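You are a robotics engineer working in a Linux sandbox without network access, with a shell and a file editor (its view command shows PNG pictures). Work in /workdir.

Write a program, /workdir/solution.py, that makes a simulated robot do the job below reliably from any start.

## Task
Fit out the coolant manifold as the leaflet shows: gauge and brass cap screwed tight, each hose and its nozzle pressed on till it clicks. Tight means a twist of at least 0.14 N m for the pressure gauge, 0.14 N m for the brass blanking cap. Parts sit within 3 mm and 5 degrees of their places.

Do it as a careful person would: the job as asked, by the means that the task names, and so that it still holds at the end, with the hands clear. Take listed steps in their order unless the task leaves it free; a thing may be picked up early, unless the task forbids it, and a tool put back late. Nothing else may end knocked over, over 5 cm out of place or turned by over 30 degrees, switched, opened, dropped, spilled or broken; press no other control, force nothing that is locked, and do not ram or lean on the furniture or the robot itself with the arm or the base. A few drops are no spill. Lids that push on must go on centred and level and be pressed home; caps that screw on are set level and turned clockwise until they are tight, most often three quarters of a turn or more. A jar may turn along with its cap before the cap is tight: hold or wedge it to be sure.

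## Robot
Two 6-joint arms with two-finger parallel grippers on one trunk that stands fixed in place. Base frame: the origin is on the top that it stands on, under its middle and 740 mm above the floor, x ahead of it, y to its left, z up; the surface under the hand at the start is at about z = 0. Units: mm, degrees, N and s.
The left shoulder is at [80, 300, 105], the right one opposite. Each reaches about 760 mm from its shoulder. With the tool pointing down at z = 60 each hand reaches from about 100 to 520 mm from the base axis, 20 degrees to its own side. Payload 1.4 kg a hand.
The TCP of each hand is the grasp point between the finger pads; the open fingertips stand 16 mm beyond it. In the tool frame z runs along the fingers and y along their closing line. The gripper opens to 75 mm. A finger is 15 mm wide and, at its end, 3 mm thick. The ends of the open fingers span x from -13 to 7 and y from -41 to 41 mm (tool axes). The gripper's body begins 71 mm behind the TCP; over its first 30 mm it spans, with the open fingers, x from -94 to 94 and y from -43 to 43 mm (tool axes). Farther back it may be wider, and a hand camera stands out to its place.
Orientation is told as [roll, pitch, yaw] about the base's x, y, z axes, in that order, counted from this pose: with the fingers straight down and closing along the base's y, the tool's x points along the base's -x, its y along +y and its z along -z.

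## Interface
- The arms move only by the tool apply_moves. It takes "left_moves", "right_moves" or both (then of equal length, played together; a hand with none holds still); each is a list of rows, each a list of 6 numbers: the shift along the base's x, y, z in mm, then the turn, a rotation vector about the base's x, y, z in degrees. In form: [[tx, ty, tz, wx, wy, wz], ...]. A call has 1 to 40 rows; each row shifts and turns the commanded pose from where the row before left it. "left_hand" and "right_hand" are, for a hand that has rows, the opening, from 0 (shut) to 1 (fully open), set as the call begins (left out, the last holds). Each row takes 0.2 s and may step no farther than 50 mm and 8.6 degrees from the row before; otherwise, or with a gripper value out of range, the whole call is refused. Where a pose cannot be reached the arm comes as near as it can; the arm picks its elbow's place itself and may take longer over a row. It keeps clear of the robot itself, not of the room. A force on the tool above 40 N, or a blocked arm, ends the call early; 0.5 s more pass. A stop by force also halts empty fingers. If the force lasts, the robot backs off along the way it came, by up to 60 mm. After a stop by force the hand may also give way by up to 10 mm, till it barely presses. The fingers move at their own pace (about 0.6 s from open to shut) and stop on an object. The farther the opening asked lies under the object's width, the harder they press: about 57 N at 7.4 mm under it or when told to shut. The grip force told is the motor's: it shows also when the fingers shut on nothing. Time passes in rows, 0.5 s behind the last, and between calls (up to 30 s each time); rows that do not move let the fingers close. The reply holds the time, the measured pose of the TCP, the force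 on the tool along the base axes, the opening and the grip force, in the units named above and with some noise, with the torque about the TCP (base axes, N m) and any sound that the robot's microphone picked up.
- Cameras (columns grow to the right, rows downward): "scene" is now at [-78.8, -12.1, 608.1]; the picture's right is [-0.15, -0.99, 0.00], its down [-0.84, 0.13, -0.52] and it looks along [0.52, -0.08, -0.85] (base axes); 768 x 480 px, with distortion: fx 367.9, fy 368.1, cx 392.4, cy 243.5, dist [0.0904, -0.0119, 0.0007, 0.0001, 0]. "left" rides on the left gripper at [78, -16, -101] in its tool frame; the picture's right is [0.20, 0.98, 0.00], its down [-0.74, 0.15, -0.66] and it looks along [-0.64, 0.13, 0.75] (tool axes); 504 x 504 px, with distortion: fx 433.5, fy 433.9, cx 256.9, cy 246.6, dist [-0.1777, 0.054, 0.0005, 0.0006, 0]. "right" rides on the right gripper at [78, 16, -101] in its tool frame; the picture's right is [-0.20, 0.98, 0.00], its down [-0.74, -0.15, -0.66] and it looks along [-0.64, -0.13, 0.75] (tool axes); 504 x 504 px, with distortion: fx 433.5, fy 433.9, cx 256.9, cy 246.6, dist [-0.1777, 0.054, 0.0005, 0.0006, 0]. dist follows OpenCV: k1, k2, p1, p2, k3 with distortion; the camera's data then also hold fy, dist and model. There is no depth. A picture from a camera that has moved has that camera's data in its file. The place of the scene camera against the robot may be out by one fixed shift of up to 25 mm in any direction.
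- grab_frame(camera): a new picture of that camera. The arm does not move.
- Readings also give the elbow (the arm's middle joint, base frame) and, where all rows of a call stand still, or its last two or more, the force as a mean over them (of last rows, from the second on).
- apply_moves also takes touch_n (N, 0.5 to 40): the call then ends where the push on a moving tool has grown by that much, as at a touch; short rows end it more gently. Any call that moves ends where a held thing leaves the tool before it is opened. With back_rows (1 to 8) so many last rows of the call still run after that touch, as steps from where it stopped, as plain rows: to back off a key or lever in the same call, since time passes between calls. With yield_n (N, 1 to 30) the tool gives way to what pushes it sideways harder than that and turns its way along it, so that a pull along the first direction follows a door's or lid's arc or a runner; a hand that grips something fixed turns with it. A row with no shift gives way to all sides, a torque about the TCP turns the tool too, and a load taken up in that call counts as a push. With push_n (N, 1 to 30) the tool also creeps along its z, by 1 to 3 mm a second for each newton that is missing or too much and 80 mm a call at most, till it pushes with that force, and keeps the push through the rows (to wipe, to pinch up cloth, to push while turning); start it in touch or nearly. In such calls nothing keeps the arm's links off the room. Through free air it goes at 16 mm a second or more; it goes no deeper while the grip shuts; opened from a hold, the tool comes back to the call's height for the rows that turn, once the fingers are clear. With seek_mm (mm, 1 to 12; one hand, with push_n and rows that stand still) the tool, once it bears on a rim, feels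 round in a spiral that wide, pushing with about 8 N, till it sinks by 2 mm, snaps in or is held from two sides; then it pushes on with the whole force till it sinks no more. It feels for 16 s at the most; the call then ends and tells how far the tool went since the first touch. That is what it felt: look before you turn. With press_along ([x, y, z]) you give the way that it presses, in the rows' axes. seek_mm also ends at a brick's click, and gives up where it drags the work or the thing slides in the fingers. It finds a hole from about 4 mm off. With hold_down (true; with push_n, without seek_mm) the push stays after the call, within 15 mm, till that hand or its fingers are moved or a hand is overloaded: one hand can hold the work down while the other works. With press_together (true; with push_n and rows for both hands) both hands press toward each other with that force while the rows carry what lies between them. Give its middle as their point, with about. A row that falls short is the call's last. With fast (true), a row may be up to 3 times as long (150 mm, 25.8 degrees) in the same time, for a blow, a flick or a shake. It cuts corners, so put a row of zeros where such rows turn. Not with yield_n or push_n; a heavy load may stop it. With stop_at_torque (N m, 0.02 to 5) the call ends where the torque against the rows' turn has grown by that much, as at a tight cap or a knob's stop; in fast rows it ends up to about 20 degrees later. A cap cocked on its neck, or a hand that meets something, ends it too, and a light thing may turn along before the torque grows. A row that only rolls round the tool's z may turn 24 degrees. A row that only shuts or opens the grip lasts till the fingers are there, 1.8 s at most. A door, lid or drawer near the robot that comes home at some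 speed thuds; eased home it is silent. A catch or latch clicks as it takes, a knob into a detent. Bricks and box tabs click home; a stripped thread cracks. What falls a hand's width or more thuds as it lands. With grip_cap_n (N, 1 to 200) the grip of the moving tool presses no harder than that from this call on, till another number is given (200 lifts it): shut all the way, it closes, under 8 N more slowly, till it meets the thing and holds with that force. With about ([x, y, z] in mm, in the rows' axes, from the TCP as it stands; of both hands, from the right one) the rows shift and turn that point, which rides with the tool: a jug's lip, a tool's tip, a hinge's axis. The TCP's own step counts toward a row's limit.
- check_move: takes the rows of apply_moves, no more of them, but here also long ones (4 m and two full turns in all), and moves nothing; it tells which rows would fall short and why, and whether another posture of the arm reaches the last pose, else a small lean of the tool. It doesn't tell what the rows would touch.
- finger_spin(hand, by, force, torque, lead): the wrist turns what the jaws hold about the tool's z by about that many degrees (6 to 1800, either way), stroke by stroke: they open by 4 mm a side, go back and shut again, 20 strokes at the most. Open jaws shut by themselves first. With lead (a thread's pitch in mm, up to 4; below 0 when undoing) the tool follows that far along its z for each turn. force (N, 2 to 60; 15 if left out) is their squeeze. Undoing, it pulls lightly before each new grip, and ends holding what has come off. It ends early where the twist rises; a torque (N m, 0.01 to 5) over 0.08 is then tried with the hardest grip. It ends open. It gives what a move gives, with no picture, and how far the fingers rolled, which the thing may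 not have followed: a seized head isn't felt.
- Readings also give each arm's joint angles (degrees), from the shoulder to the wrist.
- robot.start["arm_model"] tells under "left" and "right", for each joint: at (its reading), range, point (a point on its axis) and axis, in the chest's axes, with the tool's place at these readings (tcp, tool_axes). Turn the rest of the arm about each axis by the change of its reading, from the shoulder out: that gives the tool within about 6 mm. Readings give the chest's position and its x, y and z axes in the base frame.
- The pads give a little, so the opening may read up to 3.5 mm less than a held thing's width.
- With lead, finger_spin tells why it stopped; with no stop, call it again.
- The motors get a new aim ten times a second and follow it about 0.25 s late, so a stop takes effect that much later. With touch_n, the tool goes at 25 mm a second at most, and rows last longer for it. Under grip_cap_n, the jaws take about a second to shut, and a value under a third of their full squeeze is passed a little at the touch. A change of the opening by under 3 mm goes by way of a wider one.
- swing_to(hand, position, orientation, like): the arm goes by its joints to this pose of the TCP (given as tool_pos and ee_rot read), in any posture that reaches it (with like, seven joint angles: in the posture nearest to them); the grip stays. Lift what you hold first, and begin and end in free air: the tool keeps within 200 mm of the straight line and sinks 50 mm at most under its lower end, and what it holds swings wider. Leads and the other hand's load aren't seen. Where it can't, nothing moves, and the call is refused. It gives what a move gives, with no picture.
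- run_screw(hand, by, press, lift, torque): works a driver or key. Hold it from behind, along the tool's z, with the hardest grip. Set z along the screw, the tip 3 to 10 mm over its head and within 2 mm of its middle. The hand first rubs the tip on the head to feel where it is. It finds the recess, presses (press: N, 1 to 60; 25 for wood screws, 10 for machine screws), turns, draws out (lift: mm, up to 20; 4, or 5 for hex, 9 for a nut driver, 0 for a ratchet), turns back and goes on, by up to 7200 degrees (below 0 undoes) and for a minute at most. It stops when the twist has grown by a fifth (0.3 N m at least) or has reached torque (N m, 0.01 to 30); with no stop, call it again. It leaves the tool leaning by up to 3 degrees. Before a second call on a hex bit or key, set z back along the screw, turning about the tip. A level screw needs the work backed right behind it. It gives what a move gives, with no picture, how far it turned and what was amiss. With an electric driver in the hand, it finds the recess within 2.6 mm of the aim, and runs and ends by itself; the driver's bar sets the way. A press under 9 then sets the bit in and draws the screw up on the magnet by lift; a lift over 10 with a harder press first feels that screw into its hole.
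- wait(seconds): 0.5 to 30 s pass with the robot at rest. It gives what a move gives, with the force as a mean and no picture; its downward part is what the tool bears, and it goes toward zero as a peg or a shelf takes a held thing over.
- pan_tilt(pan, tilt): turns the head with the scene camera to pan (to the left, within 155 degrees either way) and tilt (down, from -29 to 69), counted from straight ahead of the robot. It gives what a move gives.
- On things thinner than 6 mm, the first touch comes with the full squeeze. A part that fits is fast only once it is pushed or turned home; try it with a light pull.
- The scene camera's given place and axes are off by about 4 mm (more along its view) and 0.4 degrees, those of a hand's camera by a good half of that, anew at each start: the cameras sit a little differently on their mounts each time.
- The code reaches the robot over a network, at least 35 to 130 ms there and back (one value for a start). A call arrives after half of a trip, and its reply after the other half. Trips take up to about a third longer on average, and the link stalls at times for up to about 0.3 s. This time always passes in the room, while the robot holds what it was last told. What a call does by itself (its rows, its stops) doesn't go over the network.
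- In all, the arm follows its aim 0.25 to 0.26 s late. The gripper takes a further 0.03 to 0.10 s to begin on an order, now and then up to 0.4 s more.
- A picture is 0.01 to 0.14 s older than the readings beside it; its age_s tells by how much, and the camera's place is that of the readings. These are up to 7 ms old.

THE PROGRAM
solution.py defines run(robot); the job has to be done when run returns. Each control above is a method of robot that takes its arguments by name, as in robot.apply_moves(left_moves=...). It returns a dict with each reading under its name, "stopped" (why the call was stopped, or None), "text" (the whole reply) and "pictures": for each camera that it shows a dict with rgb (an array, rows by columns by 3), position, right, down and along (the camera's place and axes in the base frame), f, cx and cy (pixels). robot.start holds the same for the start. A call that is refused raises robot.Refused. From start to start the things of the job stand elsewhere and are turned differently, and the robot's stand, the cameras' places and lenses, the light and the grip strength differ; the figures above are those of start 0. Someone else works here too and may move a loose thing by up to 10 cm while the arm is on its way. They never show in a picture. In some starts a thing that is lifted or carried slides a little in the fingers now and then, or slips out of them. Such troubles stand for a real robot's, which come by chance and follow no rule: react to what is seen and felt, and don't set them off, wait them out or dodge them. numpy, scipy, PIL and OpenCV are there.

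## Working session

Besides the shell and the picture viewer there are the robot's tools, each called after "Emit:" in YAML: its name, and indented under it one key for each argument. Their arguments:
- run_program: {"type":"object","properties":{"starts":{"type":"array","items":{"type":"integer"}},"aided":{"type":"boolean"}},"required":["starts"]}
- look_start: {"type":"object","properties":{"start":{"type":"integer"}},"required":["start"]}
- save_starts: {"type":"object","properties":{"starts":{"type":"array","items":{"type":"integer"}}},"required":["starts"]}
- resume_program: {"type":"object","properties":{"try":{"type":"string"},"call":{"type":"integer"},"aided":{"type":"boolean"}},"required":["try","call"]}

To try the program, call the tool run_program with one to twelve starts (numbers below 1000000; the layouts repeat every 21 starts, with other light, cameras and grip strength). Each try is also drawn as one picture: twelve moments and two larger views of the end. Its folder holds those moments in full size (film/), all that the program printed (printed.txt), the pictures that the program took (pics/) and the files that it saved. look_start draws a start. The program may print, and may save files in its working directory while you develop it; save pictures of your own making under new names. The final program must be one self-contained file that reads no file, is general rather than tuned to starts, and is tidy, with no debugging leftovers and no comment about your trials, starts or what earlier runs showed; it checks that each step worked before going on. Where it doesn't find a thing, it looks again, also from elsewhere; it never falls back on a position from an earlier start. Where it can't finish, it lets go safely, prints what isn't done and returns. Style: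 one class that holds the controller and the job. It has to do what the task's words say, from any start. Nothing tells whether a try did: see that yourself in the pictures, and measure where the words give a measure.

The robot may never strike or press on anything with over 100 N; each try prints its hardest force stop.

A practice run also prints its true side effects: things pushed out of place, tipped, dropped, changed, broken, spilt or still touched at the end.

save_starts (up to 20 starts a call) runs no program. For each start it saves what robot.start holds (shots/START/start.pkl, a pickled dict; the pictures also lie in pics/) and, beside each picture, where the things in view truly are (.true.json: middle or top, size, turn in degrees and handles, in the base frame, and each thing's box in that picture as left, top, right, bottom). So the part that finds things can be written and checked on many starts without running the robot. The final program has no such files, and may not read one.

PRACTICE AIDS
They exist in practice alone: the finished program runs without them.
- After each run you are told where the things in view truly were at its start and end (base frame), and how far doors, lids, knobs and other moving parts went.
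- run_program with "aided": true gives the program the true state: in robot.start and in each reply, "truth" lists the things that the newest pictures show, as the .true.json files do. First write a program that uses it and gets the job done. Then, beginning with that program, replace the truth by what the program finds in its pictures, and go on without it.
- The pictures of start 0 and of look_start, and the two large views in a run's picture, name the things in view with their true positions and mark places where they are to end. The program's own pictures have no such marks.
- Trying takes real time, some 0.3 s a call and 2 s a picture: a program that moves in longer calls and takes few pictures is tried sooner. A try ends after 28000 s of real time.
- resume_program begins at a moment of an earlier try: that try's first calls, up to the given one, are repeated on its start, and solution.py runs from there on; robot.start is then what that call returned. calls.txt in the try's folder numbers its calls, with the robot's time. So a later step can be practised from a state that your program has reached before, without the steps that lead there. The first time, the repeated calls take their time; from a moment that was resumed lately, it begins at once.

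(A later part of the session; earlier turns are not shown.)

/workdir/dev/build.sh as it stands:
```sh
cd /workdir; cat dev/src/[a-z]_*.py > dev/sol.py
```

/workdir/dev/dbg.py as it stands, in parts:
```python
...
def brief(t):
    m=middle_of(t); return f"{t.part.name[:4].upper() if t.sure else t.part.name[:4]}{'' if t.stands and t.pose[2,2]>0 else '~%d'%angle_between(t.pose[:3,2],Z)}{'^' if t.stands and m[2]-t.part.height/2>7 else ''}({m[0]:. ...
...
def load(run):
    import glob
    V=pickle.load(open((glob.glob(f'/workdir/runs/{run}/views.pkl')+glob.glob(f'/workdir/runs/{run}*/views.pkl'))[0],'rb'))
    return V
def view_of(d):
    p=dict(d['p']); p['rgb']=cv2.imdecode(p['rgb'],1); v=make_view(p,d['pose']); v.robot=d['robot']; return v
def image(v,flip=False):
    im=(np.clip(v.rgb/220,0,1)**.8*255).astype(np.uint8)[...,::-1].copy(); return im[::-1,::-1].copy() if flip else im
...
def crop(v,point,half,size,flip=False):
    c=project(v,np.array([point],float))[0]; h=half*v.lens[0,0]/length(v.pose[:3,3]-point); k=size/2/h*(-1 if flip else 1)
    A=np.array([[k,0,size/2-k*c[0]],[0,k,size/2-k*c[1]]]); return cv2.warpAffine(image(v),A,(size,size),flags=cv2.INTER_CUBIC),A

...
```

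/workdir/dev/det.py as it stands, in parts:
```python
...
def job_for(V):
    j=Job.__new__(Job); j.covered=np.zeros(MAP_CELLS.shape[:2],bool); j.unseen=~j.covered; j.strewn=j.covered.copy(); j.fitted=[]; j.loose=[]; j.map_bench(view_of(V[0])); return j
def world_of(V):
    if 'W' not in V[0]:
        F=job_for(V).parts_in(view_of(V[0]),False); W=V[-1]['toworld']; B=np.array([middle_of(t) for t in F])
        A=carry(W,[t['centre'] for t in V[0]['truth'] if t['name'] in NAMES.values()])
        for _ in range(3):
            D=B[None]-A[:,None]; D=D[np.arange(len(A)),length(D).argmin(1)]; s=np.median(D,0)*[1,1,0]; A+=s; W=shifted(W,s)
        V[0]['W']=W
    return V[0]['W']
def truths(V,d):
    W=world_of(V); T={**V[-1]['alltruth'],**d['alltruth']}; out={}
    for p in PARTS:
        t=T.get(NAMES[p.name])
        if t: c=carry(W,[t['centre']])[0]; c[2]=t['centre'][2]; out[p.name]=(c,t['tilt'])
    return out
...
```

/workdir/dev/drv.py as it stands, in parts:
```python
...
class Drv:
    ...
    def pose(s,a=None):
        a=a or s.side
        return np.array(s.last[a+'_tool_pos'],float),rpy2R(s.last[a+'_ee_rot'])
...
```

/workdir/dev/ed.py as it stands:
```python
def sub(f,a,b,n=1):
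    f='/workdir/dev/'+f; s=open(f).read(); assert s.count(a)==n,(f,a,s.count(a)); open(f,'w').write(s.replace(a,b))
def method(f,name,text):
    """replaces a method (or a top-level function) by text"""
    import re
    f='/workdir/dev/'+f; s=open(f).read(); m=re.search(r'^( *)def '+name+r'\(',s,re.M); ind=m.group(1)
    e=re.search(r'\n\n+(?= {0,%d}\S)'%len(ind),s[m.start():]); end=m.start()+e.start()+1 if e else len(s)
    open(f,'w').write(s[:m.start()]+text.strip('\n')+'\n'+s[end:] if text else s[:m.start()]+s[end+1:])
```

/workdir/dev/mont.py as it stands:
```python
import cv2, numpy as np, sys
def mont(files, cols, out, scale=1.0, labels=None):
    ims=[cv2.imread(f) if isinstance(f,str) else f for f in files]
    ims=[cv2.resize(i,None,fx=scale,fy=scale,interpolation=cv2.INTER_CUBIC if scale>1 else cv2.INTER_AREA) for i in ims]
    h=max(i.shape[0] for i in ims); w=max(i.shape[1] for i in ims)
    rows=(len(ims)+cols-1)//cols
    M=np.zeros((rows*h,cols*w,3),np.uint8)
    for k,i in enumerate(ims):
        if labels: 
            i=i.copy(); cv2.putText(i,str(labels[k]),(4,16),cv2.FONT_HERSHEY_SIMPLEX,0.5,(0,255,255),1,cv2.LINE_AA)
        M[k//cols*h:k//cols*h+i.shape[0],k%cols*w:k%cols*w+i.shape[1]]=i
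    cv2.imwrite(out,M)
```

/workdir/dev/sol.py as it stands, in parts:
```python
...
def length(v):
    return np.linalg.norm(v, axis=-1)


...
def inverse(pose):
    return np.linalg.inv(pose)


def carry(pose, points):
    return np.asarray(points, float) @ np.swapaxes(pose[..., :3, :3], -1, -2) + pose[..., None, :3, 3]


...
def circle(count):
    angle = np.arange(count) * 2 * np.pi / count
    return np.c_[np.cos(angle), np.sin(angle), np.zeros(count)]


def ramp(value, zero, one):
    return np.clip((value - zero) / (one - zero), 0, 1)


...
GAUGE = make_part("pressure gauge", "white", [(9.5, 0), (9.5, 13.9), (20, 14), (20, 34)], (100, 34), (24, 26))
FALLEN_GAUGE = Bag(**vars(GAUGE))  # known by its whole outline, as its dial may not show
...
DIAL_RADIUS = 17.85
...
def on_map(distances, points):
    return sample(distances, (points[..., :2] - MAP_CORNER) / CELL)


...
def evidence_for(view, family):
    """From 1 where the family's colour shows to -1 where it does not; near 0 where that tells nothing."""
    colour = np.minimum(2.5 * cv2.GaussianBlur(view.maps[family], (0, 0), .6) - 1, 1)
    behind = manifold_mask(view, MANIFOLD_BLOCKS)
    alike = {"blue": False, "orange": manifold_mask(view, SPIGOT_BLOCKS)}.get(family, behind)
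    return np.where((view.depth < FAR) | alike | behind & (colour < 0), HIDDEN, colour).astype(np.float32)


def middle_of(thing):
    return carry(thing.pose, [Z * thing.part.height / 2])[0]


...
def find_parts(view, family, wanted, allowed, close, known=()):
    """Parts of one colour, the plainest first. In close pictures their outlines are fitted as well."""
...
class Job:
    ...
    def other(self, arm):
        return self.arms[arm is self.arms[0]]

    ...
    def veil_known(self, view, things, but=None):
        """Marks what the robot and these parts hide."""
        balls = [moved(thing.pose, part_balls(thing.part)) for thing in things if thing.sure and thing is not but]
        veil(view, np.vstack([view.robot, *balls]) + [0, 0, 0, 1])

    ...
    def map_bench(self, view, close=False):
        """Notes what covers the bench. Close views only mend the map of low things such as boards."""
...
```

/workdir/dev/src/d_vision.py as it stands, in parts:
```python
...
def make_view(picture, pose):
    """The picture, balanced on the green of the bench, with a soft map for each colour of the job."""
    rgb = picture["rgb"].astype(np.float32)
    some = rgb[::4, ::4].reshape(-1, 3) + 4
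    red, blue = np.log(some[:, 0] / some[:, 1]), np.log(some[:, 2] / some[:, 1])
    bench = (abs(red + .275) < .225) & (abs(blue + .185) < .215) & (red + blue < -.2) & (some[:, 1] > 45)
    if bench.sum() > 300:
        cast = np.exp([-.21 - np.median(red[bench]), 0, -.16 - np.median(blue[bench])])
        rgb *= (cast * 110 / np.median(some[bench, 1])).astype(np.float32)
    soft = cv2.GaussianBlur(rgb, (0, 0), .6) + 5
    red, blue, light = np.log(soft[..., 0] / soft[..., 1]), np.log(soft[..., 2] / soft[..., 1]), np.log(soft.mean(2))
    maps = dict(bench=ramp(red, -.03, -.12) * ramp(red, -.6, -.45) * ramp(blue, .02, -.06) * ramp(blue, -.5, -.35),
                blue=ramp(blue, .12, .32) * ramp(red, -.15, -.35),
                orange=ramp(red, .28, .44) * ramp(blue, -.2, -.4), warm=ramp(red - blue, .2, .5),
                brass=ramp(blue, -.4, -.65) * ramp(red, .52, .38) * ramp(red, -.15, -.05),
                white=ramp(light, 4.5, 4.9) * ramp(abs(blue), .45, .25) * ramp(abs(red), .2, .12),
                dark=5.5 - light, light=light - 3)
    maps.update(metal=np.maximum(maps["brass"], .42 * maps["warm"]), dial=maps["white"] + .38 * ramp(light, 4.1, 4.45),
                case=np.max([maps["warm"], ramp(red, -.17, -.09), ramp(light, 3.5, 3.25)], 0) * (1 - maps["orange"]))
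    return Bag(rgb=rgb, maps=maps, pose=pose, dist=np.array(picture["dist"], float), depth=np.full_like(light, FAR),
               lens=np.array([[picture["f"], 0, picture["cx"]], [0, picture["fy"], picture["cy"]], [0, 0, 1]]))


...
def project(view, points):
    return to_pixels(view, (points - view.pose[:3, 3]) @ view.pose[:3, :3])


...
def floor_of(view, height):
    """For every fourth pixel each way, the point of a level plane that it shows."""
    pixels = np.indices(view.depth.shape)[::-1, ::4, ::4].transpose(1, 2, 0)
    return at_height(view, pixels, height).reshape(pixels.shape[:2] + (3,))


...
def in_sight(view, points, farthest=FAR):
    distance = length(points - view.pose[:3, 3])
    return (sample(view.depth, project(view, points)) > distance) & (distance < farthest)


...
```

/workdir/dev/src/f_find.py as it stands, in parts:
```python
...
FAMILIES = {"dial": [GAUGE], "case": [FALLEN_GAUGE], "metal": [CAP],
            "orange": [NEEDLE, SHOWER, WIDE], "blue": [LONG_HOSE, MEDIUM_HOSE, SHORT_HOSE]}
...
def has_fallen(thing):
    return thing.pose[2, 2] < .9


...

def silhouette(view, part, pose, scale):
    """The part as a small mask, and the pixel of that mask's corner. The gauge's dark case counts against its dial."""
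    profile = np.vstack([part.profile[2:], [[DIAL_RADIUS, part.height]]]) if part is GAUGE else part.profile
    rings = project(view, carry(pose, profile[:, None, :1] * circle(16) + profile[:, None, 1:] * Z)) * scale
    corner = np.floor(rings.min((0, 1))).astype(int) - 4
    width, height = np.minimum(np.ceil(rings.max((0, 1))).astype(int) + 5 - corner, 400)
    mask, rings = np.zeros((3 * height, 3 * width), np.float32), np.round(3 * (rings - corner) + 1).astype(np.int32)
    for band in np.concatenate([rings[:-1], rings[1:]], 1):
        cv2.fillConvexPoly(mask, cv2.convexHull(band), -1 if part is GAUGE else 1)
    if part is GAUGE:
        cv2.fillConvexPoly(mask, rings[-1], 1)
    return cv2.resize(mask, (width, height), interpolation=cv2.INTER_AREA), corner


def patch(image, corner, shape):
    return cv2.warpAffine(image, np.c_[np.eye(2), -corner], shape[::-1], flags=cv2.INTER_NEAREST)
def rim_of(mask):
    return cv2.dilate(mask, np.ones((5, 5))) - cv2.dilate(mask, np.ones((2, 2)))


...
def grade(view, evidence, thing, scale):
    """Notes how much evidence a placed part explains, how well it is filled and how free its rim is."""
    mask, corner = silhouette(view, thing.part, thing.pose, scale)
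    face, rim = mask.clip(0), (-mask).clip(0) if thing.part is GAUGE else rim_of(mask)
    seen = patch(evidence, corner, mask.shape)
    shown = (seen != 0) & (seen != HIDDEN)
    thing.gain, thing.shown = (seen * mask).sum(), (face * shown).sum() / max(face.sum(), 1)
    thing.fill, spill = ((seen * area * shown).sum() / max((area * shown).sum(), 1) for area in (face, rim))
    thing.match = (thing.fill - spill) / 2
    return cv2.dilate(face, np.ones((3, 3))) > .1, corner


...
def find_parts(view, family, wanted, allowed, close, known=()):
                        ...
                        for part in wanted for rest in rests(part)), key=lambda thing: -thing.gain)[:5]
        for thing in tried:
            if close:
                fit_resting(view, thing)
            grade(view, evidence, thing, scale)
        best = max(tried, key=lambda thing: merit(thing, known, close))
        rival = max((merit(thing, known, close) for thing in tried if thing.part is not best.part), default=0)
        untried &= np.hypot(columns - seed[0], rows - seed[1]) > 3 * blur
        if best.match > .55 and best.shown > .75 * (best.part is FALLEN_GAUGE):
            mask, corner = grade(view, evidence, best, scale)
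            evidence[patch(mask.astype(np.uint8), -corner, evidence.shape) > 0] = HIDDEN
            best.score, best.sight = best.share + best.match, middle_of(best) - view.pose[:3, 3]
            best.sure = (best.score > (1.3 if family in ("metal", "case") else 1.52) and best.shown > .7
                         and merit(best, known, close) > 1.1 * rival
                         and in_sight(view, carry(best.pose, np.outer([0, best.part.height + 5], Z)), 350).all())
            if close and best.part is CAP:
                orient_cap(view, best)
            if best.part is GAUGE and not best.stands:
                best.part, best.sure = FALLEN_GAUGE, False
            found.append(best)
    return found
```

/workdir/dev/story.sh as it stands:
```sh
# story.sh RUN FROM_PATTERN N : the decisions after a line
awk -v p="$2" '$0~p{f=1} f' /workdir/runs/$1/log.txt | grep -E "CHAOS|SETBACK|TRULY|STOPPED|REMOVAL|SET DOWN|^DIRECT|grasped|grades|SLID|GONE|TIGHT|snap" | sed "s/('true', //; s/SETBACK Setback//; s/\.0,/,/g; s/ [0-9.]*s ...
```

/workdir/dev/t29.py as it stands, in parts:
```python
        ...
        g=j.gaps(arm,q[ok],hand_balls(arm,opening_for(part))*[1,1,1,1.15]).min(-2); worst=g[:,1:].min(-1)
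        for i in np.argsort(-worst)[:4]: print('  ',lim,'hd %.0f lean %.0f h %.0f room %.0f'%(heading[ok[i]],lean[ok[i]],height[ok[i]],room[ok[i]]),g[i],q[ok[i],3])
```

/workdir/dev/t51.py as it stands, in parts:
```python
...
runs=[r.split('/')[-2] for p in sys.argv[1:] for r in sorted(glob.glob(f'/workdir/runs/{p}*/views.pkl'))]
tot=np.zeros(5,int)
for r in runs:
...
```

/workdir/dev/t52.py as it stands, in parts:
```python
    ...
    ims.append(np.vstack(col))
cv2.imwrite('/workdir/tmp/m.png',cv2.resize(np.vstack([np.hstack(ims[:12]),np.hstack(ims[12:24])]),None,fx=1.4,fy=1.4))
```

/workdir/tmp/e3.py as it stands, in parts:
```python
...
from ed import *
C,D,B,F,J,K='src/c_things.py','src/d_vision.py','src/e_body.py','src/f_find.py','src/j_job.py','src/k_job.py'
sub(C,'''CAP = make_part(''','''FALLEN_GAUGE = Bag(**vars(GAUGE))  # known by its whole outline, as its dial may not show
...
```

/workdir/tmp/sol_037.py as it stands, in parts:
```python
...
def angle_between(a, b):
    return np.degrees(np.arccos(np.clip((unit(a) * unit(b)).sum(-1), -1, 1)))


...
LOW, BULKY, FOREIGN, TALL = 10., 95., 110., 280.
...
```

```bash
cd /workdir/dev; sed -i 's/-1 if part is GAUGE else 1)/-.4 if part is GAUGE else 1)/' src/f_find.py; sh build.sh; python3 - <<'E'
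s=open('t51.py').read()
s=s.replace("        tot+=","        FF+=[(close,t.match,t.share,t.shown,t.fill,t.stands) for t in false]; HH+=[(close,t.match,t.share,t.shown,t.fill,t.stands) for t in hit]\n        tot+=").replace("tot=np.zeros","FF,HH=[],[]; tot=np.zeros")
s+="pickle.dump((FF,HH),open('/tmp/ff.pkl','wb'))\n"
open('t51.py','w').write(s)
E
python3 t51.py 034 037_start45 031 | tail -5; python3 - <<'E'
import pickle,numpy as np
np.set_printoptions(precision=2,suppress=True,linewidth=200)
F,H=map(lambda a:np.array(a,float),pickle.load(open('/tmp/ff.pkl','rb')))
for c in (0,1):
  for n,A in (('false',F),('hit',H)):
    A=A[A[:,0]==c]; print(c,n,len(A)); print(np.percentile(A[:,1:],[0,5,25,50,75,90,100],axis=0).T)
E
```

```text
034_start38 0s:0.82/0.82+1 1c:+1 2c:1.83/0.83+2 3c:+1 4c:+3 5c:1.90/0.90+2 6c:1.93/0.93! 7s:0.83/0.83+1 8c:1.93/0.93!+3
037_start45 0s:0.85/0.85 15s:0.84/0.84 17s:0.85/0.85 19c:0.92/0.73+2 27c:+6 103c:1.86/0.87!+2 104c:1.86/0.86!+2 142c:1.91/0.91!+3 143c:1.85/0.85!+1 193c:1.84/0.88!+4
031_start0 0s:0.76/0.76 1c:+2 2c:+2 3c:1.83/0.83!+3 4c:+2 5c:+1 6c:+2 7s:0.76/0.76 8c:1.93/0.93!+3
031_start19 0s:0.86/0.86+1 1c:1.90/0.90+1 2c:1.90/0.90! 3c:1.57/0.92 4c:1.44/0.61+2 5c:1.90/0.90! 6c:+2 7s:0.86/0.86+1 8c:1.90/0.90!+2
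visible hit sure false falsesure [ 60  59  31 155   0]
0 false 15
[[0.55 0.55 0.57 0.62 0.66 0.69 0.71]
 [0.   0.   0.   0.   0.   0.   0.  ]
 [0.99 1.   1.   1.   1.   1.   1.  ]
 [0.83 0.9  0.96 0.97 0.99 0.99 1.  ]
 [0.   0.7  1.   1.   1.   1.   1.  ]]
0 hit 25
[[0.71 0.72 0.76 0.82 0.84 0.86 0.86]
 [0.   0.   0.   0.   0.   0.   0.  ]
 [1.   1.   1.   1.   1.   1.   1.  ]
 [0.98 0.99 0.99 0.99 1.   1.   1.  ]
 [1.   1.   1.   1.   1.   1.   1.  ]]
1 false 140
[[0.55 0.56 0.59 0.65 0.72 0.77 0.9 ]
 [0.12 0.17 0.22 0.29 0.39 0.5  0.74]
 [0.24 0.38 0.77 0.98 1.   1.   1.  ]
 [0.29 0.57 0.82 0.94 0.98 0.99 1.  ]
 [0.   0.   0.   0.   1.   1.   1.  ]]
1 hit 48
[[0.61 0.73 0.87 0.9  0.92 0.94 0.96]
 [0.19 0.8  1.   1.   1.   1.   1.  ]
 [0.12 0.48 0.92 1.   1.   1.   1.  ]
 [0.28 0.94 0.97 0.98 0.99 1.   1.  ]
 [1.   1.   1.   1.   1.   1.   1.  ]]
```

```bash
cd /workdir/dev; python3 - <<'E'
from ed import *
sub('src/f_find.py','''        if best.match > .55 and best.shown > .75 * (best.part is FALLEN_GAUGE):
''','''        vague = best.shown <= .75 * (best.part is FALLEN_GAUGE) or close and best.part.colour == "white" and best.share < .5
        if best.match > .55 and not vague:
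''')
E
sh build.sh; python3 t51.py 034 037_start45 031 | tail -4; sh story.sh 037_start42 "CHAOS" 200 | grep -E "CHAOS|TRULY|not to be|no hand|none" | uniq -c | head -40; sh story.sh 037_start55 "CHAOS" 200 | grep -E "CHAOS|not to be|no hand|none" -B1 | head -20
```

```text
037_start45 0s:0.85/0.85 15s:0.84/0.84 17s:0.85/0.85 103c:1.86/0.87! 104c:1.86/0.86!+1 142c:1.91/0.91! 143c:1.85/0.85! 193c:1.83/0.86!
031_start0 0s:0.76/0.76 3c:1.83/0.83!+1 7s:0.76/0.76 8c:1.93/0.93!
031_start19 0s:0.86/0.86+1 1c:1.90/0.90 2c:1.90/0.90! 3c:1.57/0.92 4c:1.44/0.61 5c:1.90/0.90! 7s:0.86/0.86+1 8c:1.90/0.90!
visible hit sure false falsesure [60 59 31 28  0]
      1 CHAOS pressure gauge row 18 of 21 foot [-8.8 96.7 73.8] tilt 1
      1 TRULY pressure gauge [235, -382, 20.0], 90, -87.0)
      1 ('it is not to be found')
      1 TRULY pressure gauge [235, -382, 20.0], 90, -87.0)
      1 ('it is not to be found')
      2 TRULY pressure gauge [235, -382, 20.0], 90, -87.0)
      1 TRULY pressure gauge [215, -495, 20.0], 90, 94.0)
      1 TRULY pressure gauge [126, -523, 17.0], 0, -20.0)
      1 TRULY brass blanking cap [420, -483, 8.0], 0, -177.0)
      1 TRULY medium hose [383, -5, 49.0], 0, -68.0)
      1 TRULY short hose [399, -161, 25.0], 0, 22.0)
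      1 TRULY needle [420, -353, 20.0], 0, 165.0)
      1 TRULY shower [306, -199, 16.0], 0, 20.0)
      1 TRULY wide [198, -289, 14.0], 0, 86.0)
      1 TRULY long hose [433, 16, 63.0], 0, -68.0)
      1 CHAOS long hose row 12 of 16 foot [19.1 34.6 91.6] tilt 4
      1 TRULY long hose [6, -257, 9.0], 90, -154.0)
      1 ('it is not to be found')
      1 TRULY long hose [6, -257, 9.0], 90, -154.0)
      1 ('it is not to be found')
      1 TRULY long hose [6, -257, 9.0], 90, -154.0)
      1 ('it is not to be found')
      1 TRULY medium hose [383, -5, 49.0], 0, -68.0)
      1 CHAOS medium hose row 9 of 29 foot [ 18.4 201.   73.1] tilt 15
      1 TRULY medium hose [401, -114, 9.0], 90, 78.0)
      1 TRULY medium hose [208, -149, 9.0], 90, -131.0)
      1 TRULY medium hose [185, -24, 39.0], 0, -178.0)
      1 TRULY short hose [399, -161, 25.0], 0, 22.0)
      1 TRULY shower [306, -199, 16.0], 0, 20.0)
      1 CHAOS shower row 12 of 19 foot [ -5.4  91.2 182.4] tilt 14
      1 TRULY shower [292, 87, 11.0], 80, -69.0)
      1 REMOVAL SHOW~82(-49,310|1.7) none
      1 REMOVAL sweep SHOW~82(-49,310|1.7) none
      1 ('no hand can get at it')
      1 TRULY shower [292, 87, 11.0], 80, -69.0)
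      1 REMOVAL SHOW~82(-49,309|1.8) none
      1 REMOVAL sweep SHOW~82(-49,309|1.8) none
      1 ('no hand can get at it')
      1 TRULY shower [292, 87, 11.0], 80, -69.0)
      1 REMOVAL SHOW~82(-49,309|1.8) none
CHAOS pressure gauge row 10 of 14 foot [13.  62.7 80.9] tilt 2
--
TRULY pressure gauge [375, -163, 17.0], 180, 150.0)
('it is not to be found')
--
   grasped lean -108 h 8
CHAOS needle row 6 of 41 foot [  61.3 -175.9  113.7] tilt 113
--
   grasped lean 32 h 52
CHAOS long hose row 12 of 17 foot [37.9 40.7 93.9] tilt 1
--
   grasped lean 54 h 48
CHAOS medium hose row 25 of 30 foot [-29.9  51.5 102.9] tilt 9
```

```bash
cd /workdir/dev; cat > t53.py <<'E'
"""t53.py RUN name x y z [maxk]: what the finder makes of a part at this base position, in all views that show it"""
from det import *
r=sys.argv[1]; V=load(r); j=job_for(V); c=carry(world_of(V),[list(map(float,sys.argv[3:6]))])[0]; c[2]=float(sys.argv[5]); ims=[]; print('world',c)
fams={'gauge':['dial','case']}.get(sys.argv[2],[sys.argv[2]]); k0,k1=map(int,sys.argv[6:8])
for k,d in list(enumerate(V))[k0:k1]:
    v=view_of(d); close=d['kind']!='scene'; j.veil_known(v,[])
    if not close: j.map_bench(v); j.veil_known(v,[])
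    if not in_sight(v,c+10*circle(4),420 if close else 2000).all() or len(ims)>=14: continue
    floor=floor_of(v,15); room=np.min([on_map(j.clutter[h],floor) for h in (BULKY,TALL)],0)
    allowed=(room>-8)&(length(floor-v.pose[:3,3])<(420 if close else 1100))
    F=[t for f in fams for t in find_parts(v,f,FAMILIES[f],allowed,close)]
    print(k,d['kind'],'room %.0f'%min(on_map(j.clutter[h],c[None])[0] for h in (BULKY,TALL)),*[brief(t) for t in F if length(middle_of(t)-c)<40],'|',sum(length(middle_of(t)-c)>=40 for t in F))
    im,A=crop(v,c,60,200,close); cv2.putText(im,str(k),(4,18),0,.6,(0,255,255),2)
    e=cv2.warpAffine(((evidence_for(v,fams[-1])+1)*127).astype(np.uint8),A,(200,200))[...,None].repeat(3,2); ims.append(np.vstack([im,e]))
while len(ims)%7: ims.append(0*ims[0])
cv2.imwrite('/workdir/tmp/m.png',np.vstack([np.hstack(ims[i:i+7]) for i in range(0,len(ims),7)]))
E
grep -A6 "CHAOS pressure" ../runs/037_start42/log.txt | grep scene;  grep -A6 "CHAOS pressure" ../runs/037_start55/log.txt | grep scene; python3 t53.py 037_start55 gauge 375 -163 17 14 80; cp ../tmp/m.png ../tmp/m2.png; python3 t53.py 037_start42 gauge 235 -382 20 14 100
```

```text
world [134.5 -42.6  17. ]
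14 right room 40 | 0
15 scene room 33 pres~180(141,-45|0.6) | 2
19 right room 33 | 0
20 scene room 33 pres~180(141,-45|0.6) | 1
27 right room 33 | 0
28 right room 33 | 0
29 right room 33 | 0
32 right room 33 | 1
33 right room 33 | 0
35 right room 33 | 0
36 right room 33 | 0
37 right room 33 | 0
39 scene room 32 pres~180(141,-45|0.6) | 2
41 right room 32 | 0
world [-105.4 -161.1   20. ]
14 scene room 287 pres(-82,-176|0.6) pres(-105,-195|0.6) | 4
15 scene room 287 pres(-104,-193|0.6) | 4
18 scene room 287 pres(-85,-176|0.6) | 3
19 right room 287 | 0
20 left room 287 pres~91(-105,-161|1.9) | 0
23 left room 287 pres~29(-108,-145|1.4) pres~36(-111,-154|1.1) | 0
25 left room 287 | 0
28 right room 287 pres~91(-105,-162|1.8) | 0
29 right room 287 | 0
31 right room 287 | 0
32 right room 287 | 0
36 scene room 283 pres(-106,-185|0.6) | 7
37 scene room 283 pres(-86,-184|0.6) | 2
67 scene room 287 pres(-85,-177|0.6) pres(-107,-194|0.6) | 4
```

View /workdir/tmp/m.png

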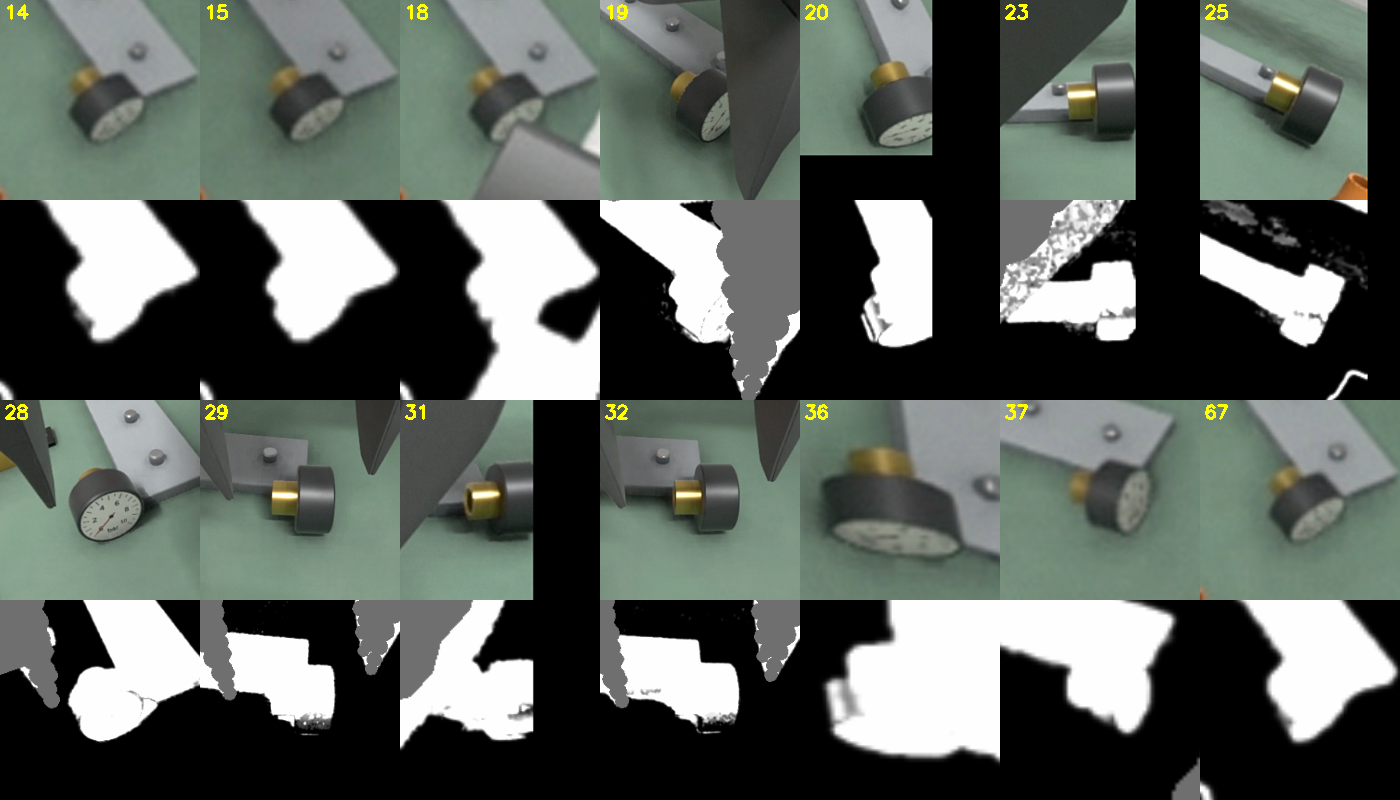

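View /workdir/tmp/m2.png

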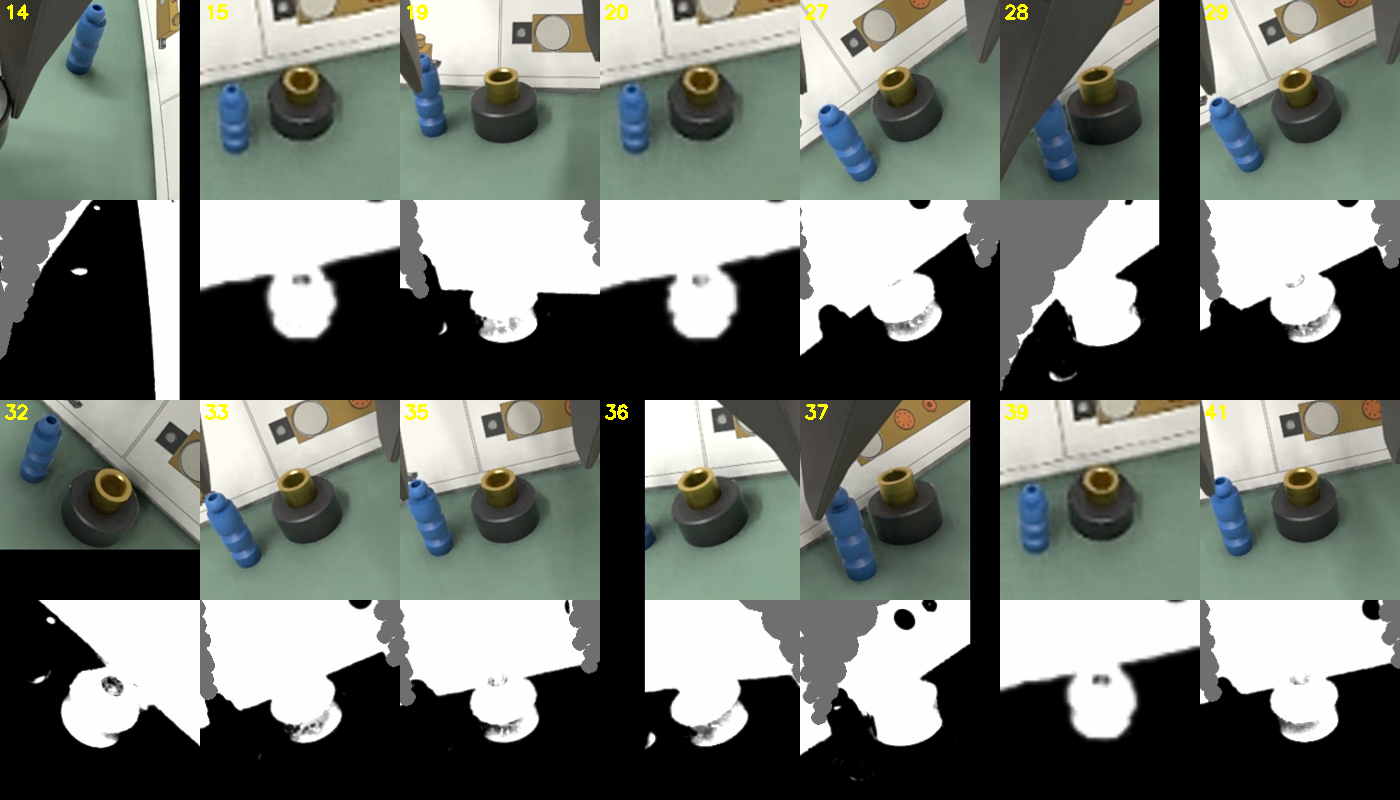

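```bash
cd /workdir/dev; python3 - <<'E'
from ed import *
sub('src/d_vision.py','''                case=np.max([maps["warm"], ramp(red, -.17, -.09), ramp(light, 3.5, 3.25)], 0) * (1 - maps["orange"]))''',
'''                case=np.max([maps["warm"], grey, ramp(light, 3.5, 3.25)], 0) * (1 - maps["orange"]))''')
sub('src/d_vision.py','''    maps.update(metal''','''    grey = ramp(red, -.17, -.09) * ramp(light, 4.75, 4.5)
    maps.update(metal''')
method('src/f_find.py','silhouette','''
def silhouette(view, part, pose, scale):
    """The part as a small mask, and the pixel of that mask's corner. A gauge's dial and case count against each other."""
    profile = part.profile[2:] if part is GAUGE else part.profile
    rings = project(view, carry(pose, profile[:, None, :1] * circle(16) + profile[:, None, 1:] * Z)) * scale
    corner = np.floor(rings.min((0, 1))).astype(int) - 4
    width, height = np.minimum(np.ceil(rings.max((0, 1))).astype(int) + 5 - corner, 400)
    mask, (body, dial) = np.zeros((3 * height, 3 * width), np.float32), (-.4, 1) if part is GAUGE else (1, -.4)
    faces = [(band, body) for band in np.concatenate([rings[:-1], rings[1:]], 1)]
    if part.colour == "white" and carry(inverse(pose), [view.pose[:3, 3]])[0, 2] > part.height:
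        faces.append((project(view, carry(pose, DIAL_RADIUS * circle(16) + part.height * Z)) * scale, dial))
    for pixels, value in faces:
        cv2.fillConvexPoly(mask, cv2.convexHull(np.round(3 * (pixels - corner) + 1).astype(np.int32)), value)
    return cv2.resize(mask, (width, height), interpolation=cv2.INTER_AREA), corner
''')
sub('src/f_find.py','if thing.part is GAUGE else rim_of(mask)','if thing.part is GAUGE else rim_of(mask.clip(0))')
E
sh build.sh;  python3 t53.py 037_start55 gauge 375 -163 17 14 80; cp ../tmp/m.png ../tmp/m2.png; python3 t53.py 037_start42 gauge 235 -382 20 14 100; python3 -c "
import cv2,numpy as np
cv2.imwrite('/workdir/tmp/m.png',cv2.resize(np.vstack([cv2.imread('/workdir/tmp/m.png'),cv2.imread('/workdir/tmp/m2.png')]),None,fx=.7,fy=.7,interpolation=3))"; grep -H "TRULY pressure" ../runs/036*/log.txt ../runs/035*/log.txt | grep -v ", 0, " | cut -c9-100 | uniq
```

```text
world [134.5 -42.6  17. ]
14 right room 40 | 0
15 scene room 33 pres~180(138,-44|0.8) | 2
19 right room 33 PRES~179(137,-44|1.4) | 0
20 scene room 33 pres~180(138,-46|0.7) | 1
27 right room 33 PRES~179(136,-45|1.5) | 0
28 right room 33 PRES~179(136,-44|1.3) | 0
29 right room 33 PRES~179(136,-44|1.4) | 0
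32 right room 33 | 1
33 right room 33 PRES~179(136,-44|1.4) | 0
35 right room 33 PRES~179(136,-44|1.5) | 0
36 right room 33 pres~179(135,-45|1.3) | 0
37 right room 33 PRES~179(136,-44|1.4) | 0
39 scene room 32 pres~180(138,-44|0.8) | 2
41 right room 32 PRES~179(136,-45|1.5) | 0
world [-105.4 -161.1   20. ]
14 scene room 287 pres(-82,-176|0.6) pres(-105,-195|0.6) pres~180(-102,-169|0.6) | 4
15 scene room 287 pres(-104,-193|0.6) | 4
18 scene room 287 pres(-85,-176|0.6) | 3
19 right room 287 | 0
20 left room 287 pres~91(-105,-161|1.9) pres~91(-104,-162|1.6) | 0
23 left room 287 | 0
25 left room 287 pres~87(-105,-159|1.2) | 0
28 right room 287 pres~91(-105,-162|1.8) PRES~90(-103,-163|1.3) | 0
29 right room 287 | 0
31 right room 287 | 0
32 right room 287 | 0
36 scene room 283 pres(-106,-185|0.6) | 8
37 scene room 283 pres(-86,-184|0.6) pres~180(-103,-172|0.6) | 3
67 scene room 287 pres(-85,-177|0.6) pres(-107,-194|0.6) pres~180(-101,-168|0.6) | 4
035_start42/log.txt:TRULY pressure gauge ('true', [268.0, -117.0, 17.0], 180, 97.0)
035_start44/log.txt:TRULY pressure gauge ('true', [474.0, -59.0, 17.0], 180, -76.0)
035_start44/log.txt:TRULY pressure gauge ('true', [359.0, -528.0, 20.0], 90, 44.0)
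035_start44/log.txt:TRULY pressure gauge ('true', [268.0, -560.0, 18.0], 54, -2.0)
035_start45/log.txt:TRULY pressure gauge ('true', [511.0, 7.0, 17.0], 180, -6.0)
035_start50/log.txt:TRULY pressure gauge ('true', [201.0, -16.0, 20.0], 90, 107.0)
035_start53/log.txt:TRULY pressure gauge ('true', [264.0, 250.0, 17.0], 180, -147.0)
035_start57/log.txt:TRULY pressure gauge ('true', [274.0, -70.0, 17.0], 180, -49.0)
```

View /workdir/tmp/m.png

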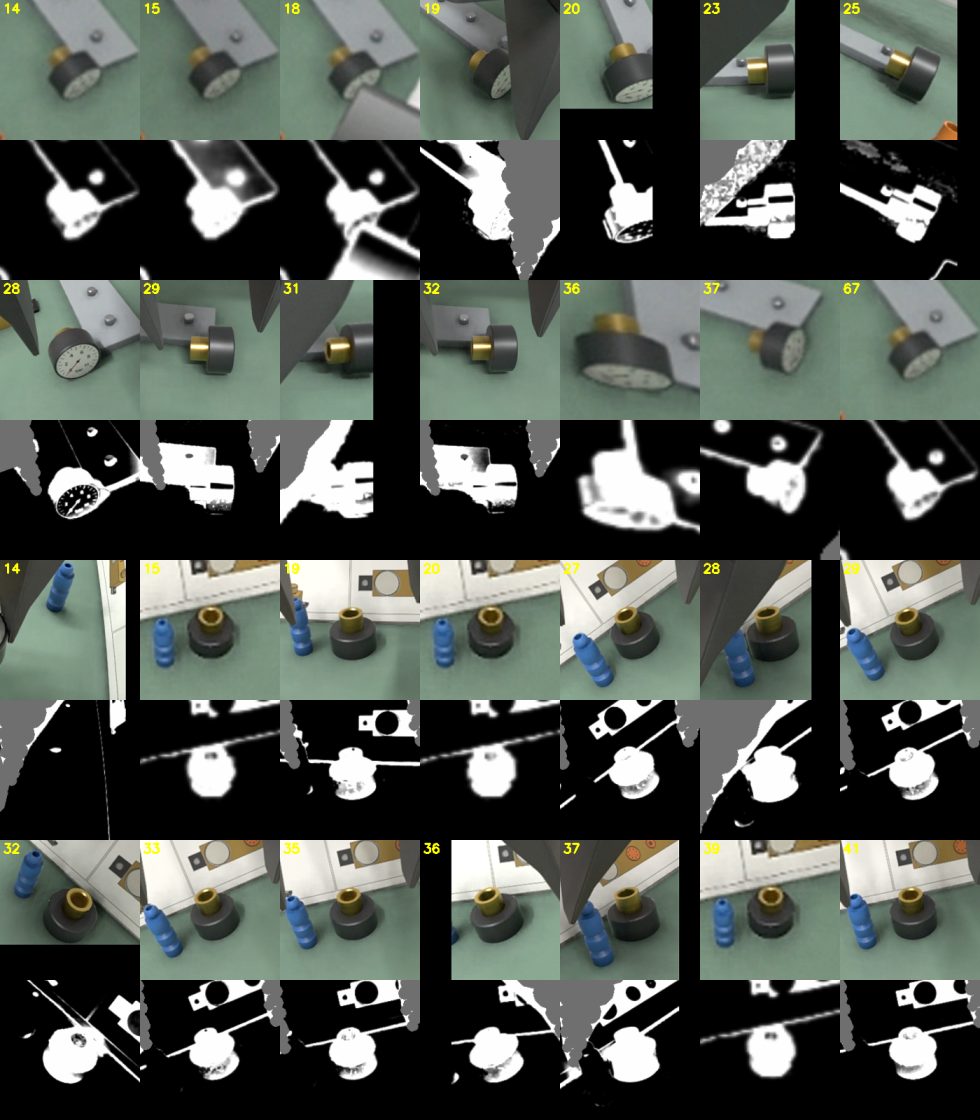

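```bash
cd /workdir/dev; python3 - <<'E'
from ed import *
sub('src/f_find.py',"best.part, best.sure = FALLEN_GAUGE, False","best.part, best.sure = FALLEN_GAUGE, best.sure and has_fallen(best) and best.score > 1.7")
E
sh build.sh; cat > t54.py <<'E'
"""fallen gauge over stored views"""
import sys
if sys.argv[1]=='old':
    import importlib.util as u; s=u.spec_from_file_location('sol','/workdir/tmp/sol_037.py'); m=u.module_from_spec(s); sys.modules['sol']=m; s.loader.exec_module(m)
from det import *
import glob
tot=np.zeros(6,int)
for f in sorted(glob.glob('/workdir/runs/03[567]*/views.pkl')):
    r=f.split('/')[-2]; V=load(r); j=job_for(V); out=[]; count={}
    for k,d in enumerate(V):
        t=next((t for t in d['truth'] if t['name']=='pressure gauge'),None)
        if not t or t['tilt']<30 or t['centre'][2]>24 or d.get('opening',70)<41: continue
        key=tuple(np.round(np.array(t['centre'])/15)); c=truths(V,d)[GAUGE.name][0]; v=view_of(d); close=d['kind']!='scene'; j.veil_known(v,[])
        if count.get((key,close),0)>=(4 if close else 1) or not in_sight(v,c+18*circle(4),330 if close else 2000).all(): continue
        count[key,close]=count.get((key,close),0)+1
        floor=floor_of(v,15); room=np.min([on_map(j.clutter[h],floor) for h in (BULKY,TALL)],0)
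        allowed=(room>-8)&(length(floor-v.pose[:3,3])<(420 if close else 1100))
        F=[x for fam in ('dial','case') for x in find_parts(v,fam,FAMILIES[fam],allowed,close)]
        hit=[x for x in F if length(middle_of(x)-c)<25]; sure=[x for x in hit if x.sure]
        wrong=[x for x in F if x.sure and (length(middle_of(x)-c)>10 or abs(angle_between(x.pose[:3,2],Z)-t['tilt'])>12)]
        tot+=np.array([1,bool(hit),close,bool(sure),len(wrong),len(F)-len(hit)],int)
        out.append(f"{k}{'c' if close else 's'}{t['tilt']}:"+('%.1f'%max(x.score for x in hit) if hit else '-')+'!'*bool(sure)+'WRONG'*len(wrong))
    if out: print(r[2:],*out,flush=True)
print('views hit close sure wrong false',tot)
E
(python3 t54.py old > /tmp/old.txt &  python3 t54.py new > /tmp/new.txt; wait); cat /tmp/old.txt; echo; cat /tmp/new.txt
```

```text
6_start3 15s180:0.8 16c180:1.6! 17c180:1.5! 18c180:1.7! 19c180:1.6!
6_start4 19c90:1.7! 20c90:1.4! 21c90:1.3! 22c90:1.2
6_start5 14c180:1.5! 15c180:1.8! 16c180:1.7! 17c180:1.5!
7_start42 14s90:- 28c90:1.7 29c90:- 32c90:- 89c90:- 181s90:0.8 182c90:1.2 183c90:1.2 185c90:1.5! 186c90:1.3
7_start53 14s90:0.8 15c90:1.5! 18c90:1.2 19c90:1.3! 20c90:1.1 21c90:1.1
7_start55 15s180:0.6 19c180:- 27c180:- 28c180:1.0 29c180:- 105c90:1.7! 106c90:1.3! 107c90:0.9
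views hit close sure wrong false [37 30 32 16  0 16]

6_start3 15s180:0.8 16c180:1.6! 17c180:1.5! 18c180:1.7! 19c180:1.6!
6_start4 19c90:1.9! 20c90:1.4! 21c90:1.3! 22c90:1.3!
6_start5 14c180:1.5! 15c180:1.8! 16c180:1.7! 17c180:1.5!
7_start42 14s90:0.6 28c90:1.8! 29c90:- 32c90:- 89c90:- 181s90:0.8 182c90:1.2 183c90:1.2 185c90:1.5! 186c90:1.3
7_start53 14s90:0.8 15c90:1.5! 18c90:1.2 19c90:1.3! 20c90:- 21c90:-
7_start55 15s180:0.8 19c180:1.4! 27c180:1.5! 28c180:1.3! 29c180:1.4! 105c90:1.7! 106c90:1.2 107c90:-
views hit close sure wrong false [37 31 32 21  0 18]
```

```bash
cd /workdir/dev; grep -A8 "CHAOS long" ../runs/037_start42/log.txt | grep -E "scene|found|loose" | cut -c1-250; k=$(grep -A8 "CHAOS long" ../runs/037_start42/log.txt | grep scene | head -1 | awk '{print $3}'); python3 t53.py 037_start42 blue 6 -257 9 $k $((k+60)); python3 - <<E
from det import *
V=load('037_start42'); a=cv2.imread('/workdir/tmp/m.png'); b=image(view_of(V[$k])); cv2.imwrite('/workdir/tmp/m.png',np.vstack([a,np.pad(b,((0,0),(0,a.shape[1]-768),(0,0)))]))
E
```

```text
world [-333.3  -34.2    9. ]Traceback (most recent call last):
  File "/workdir/dev/t53.py", line 4, in <module>
    fams={'gauge':['dial','case']}.get(sys.argv[2],[sys.argv[2]]); k0,k1=map(int,sys.argv[6:8])
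                                                                   ^^^^^
ValueError: not enough values to unpack (expected 2, got 1)
  File "<stdin>", line 2
    V=load('037_start42'); a=cv2.imread('/workdir/tmp/m.png'); b=image(view_of(V[])); cv2.imwrite('/workdir/tmp/m.png',np.vstack([a,np.pad(b,((0,0),(0,a.shape[1]-768),(0,0)))]))
                                                                               ^^^
SyntaxError: invalid syntax. Perhaps you forgot a comma?
```

View /workdir/tmp/m.png

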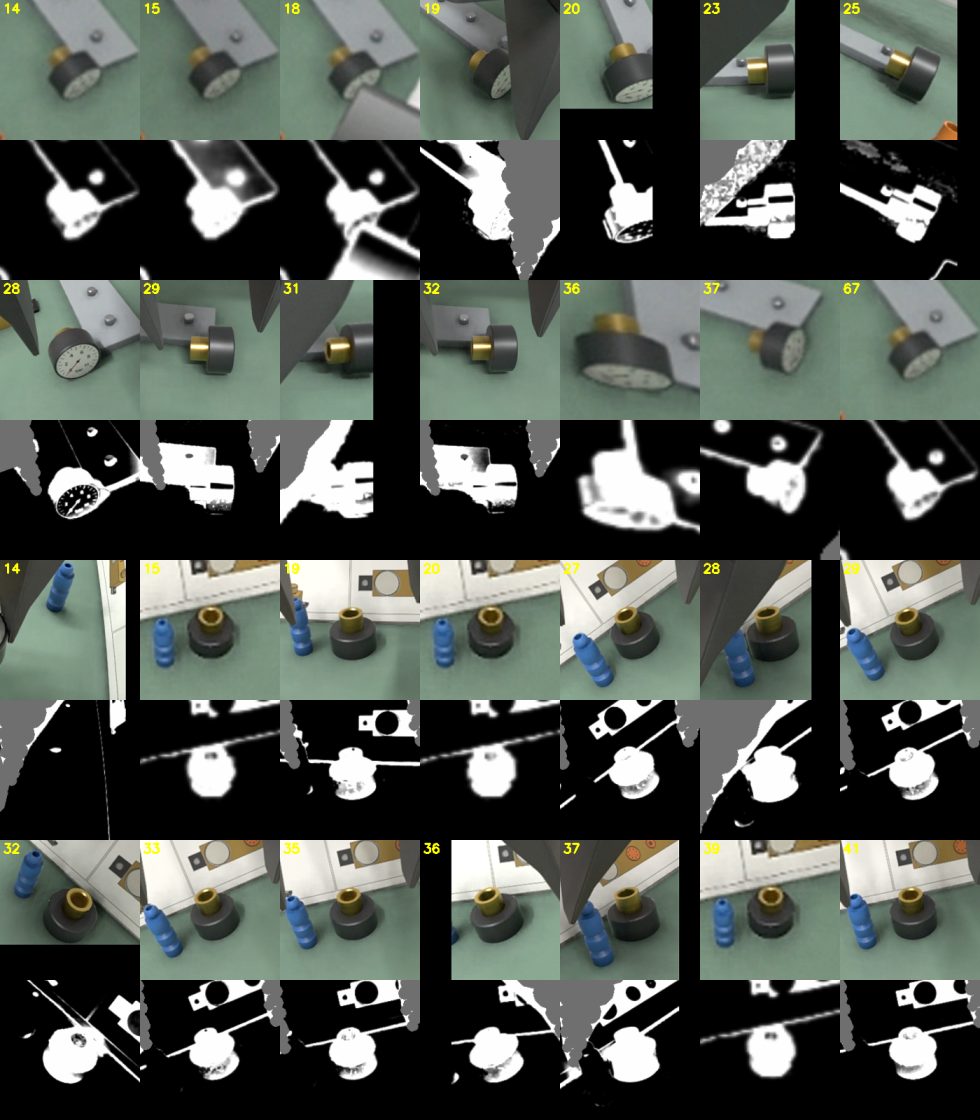

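```bash
cd /workdir/dev; grep -A150 "CHAOS long" ../runs/037_start42/log.txt | grep -E "scene|found|view" | head -24| cut -c1-200; k=$(grep -A30 "CHAOS long" ../runs/037_start42/log.txt | grep scene | head -1 | awk '{print $3}'); python3 t53.py 037_start42 blue 6 -257 9 $k $((k+60)); python3 - <<E
from det import *
V=load('037_start42'); a=cv2.imread('/workdir/tmp/m.png'); b=image(view_of(V[$k])); cv2.imwrite('/workdir/tmp/m.png',np.vstack([a,np.pad(b,((0,0),(0,a.shape[1]-768),(0,0)))]))
E
```

```text
879 scene 219
   found wide(-143,-67|0.7) show(-32,22|0.9) need~103(89,-138|0.7) medi(49,216|0.8) long(-353,6|0.8) shor(58,59|0.7)
882 scene 220
   found wide(-141,-68|0.7) show(-32,22|0.9) medi(49,216|0.8) long(-353,6|0.8) shor(58,59|0.7)
887 view 221 left - 
   found long~86(-340,-48|1.7)
890 view 222 left - 
   found wide(-139,-83|1.9) long~86(-338,-49|1.6)
893 view 223 left - 
   found long~90(-341,-51|1.7)
896 view 224 left - 
   found shor~92(-349,-31|1.5)
901 view 225 right - 
   found WIDE(-142,-69|1.8)
906 view 226 left - 
   found WIDE(-140,-80|1.9) need~97(-21,21|1.1) long~89(-357,-8|1.7)
911 view 227 right - 
   found 
914 view 228 right - 
   found NEED(81,-134|1.8)
917 view 229 right placed [-0.1 -1.2 -0.  -0.1 -0.1 -0.1]
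   found NEED(81,-135|1.8) SHOW(-34,20|1.6) SHOR(60,59|1.7)
920 view 230 right placed [-0.2 -0.3  0.2 -0.1 -0.1 -0.1]
   found SHOW(-34,20|1.5) MEDI^(43,215|1.8)
world [-333.3  -34.2    9. ]
235 left room 69 medi~85(-347,-32|1.7) | 0
236 left room 69 medi~89(-351,-39|1.7) | 0
250 left room 69 medi~87(-346,-34|1.7) | 0
253 right room 69 | 0
261 left room 69 medi~85(-348,-34|1.6) | 0
262 left room 69 medi~90(-349,-36|1.7) | 0
276 left room 69 medi~85(-350,-34|1.6) | 0
```

```bash
cd /workdir/dev; python3 vw.py 037_start42 219 221 222 223 235 236 -full
```

```text
(no output)
```

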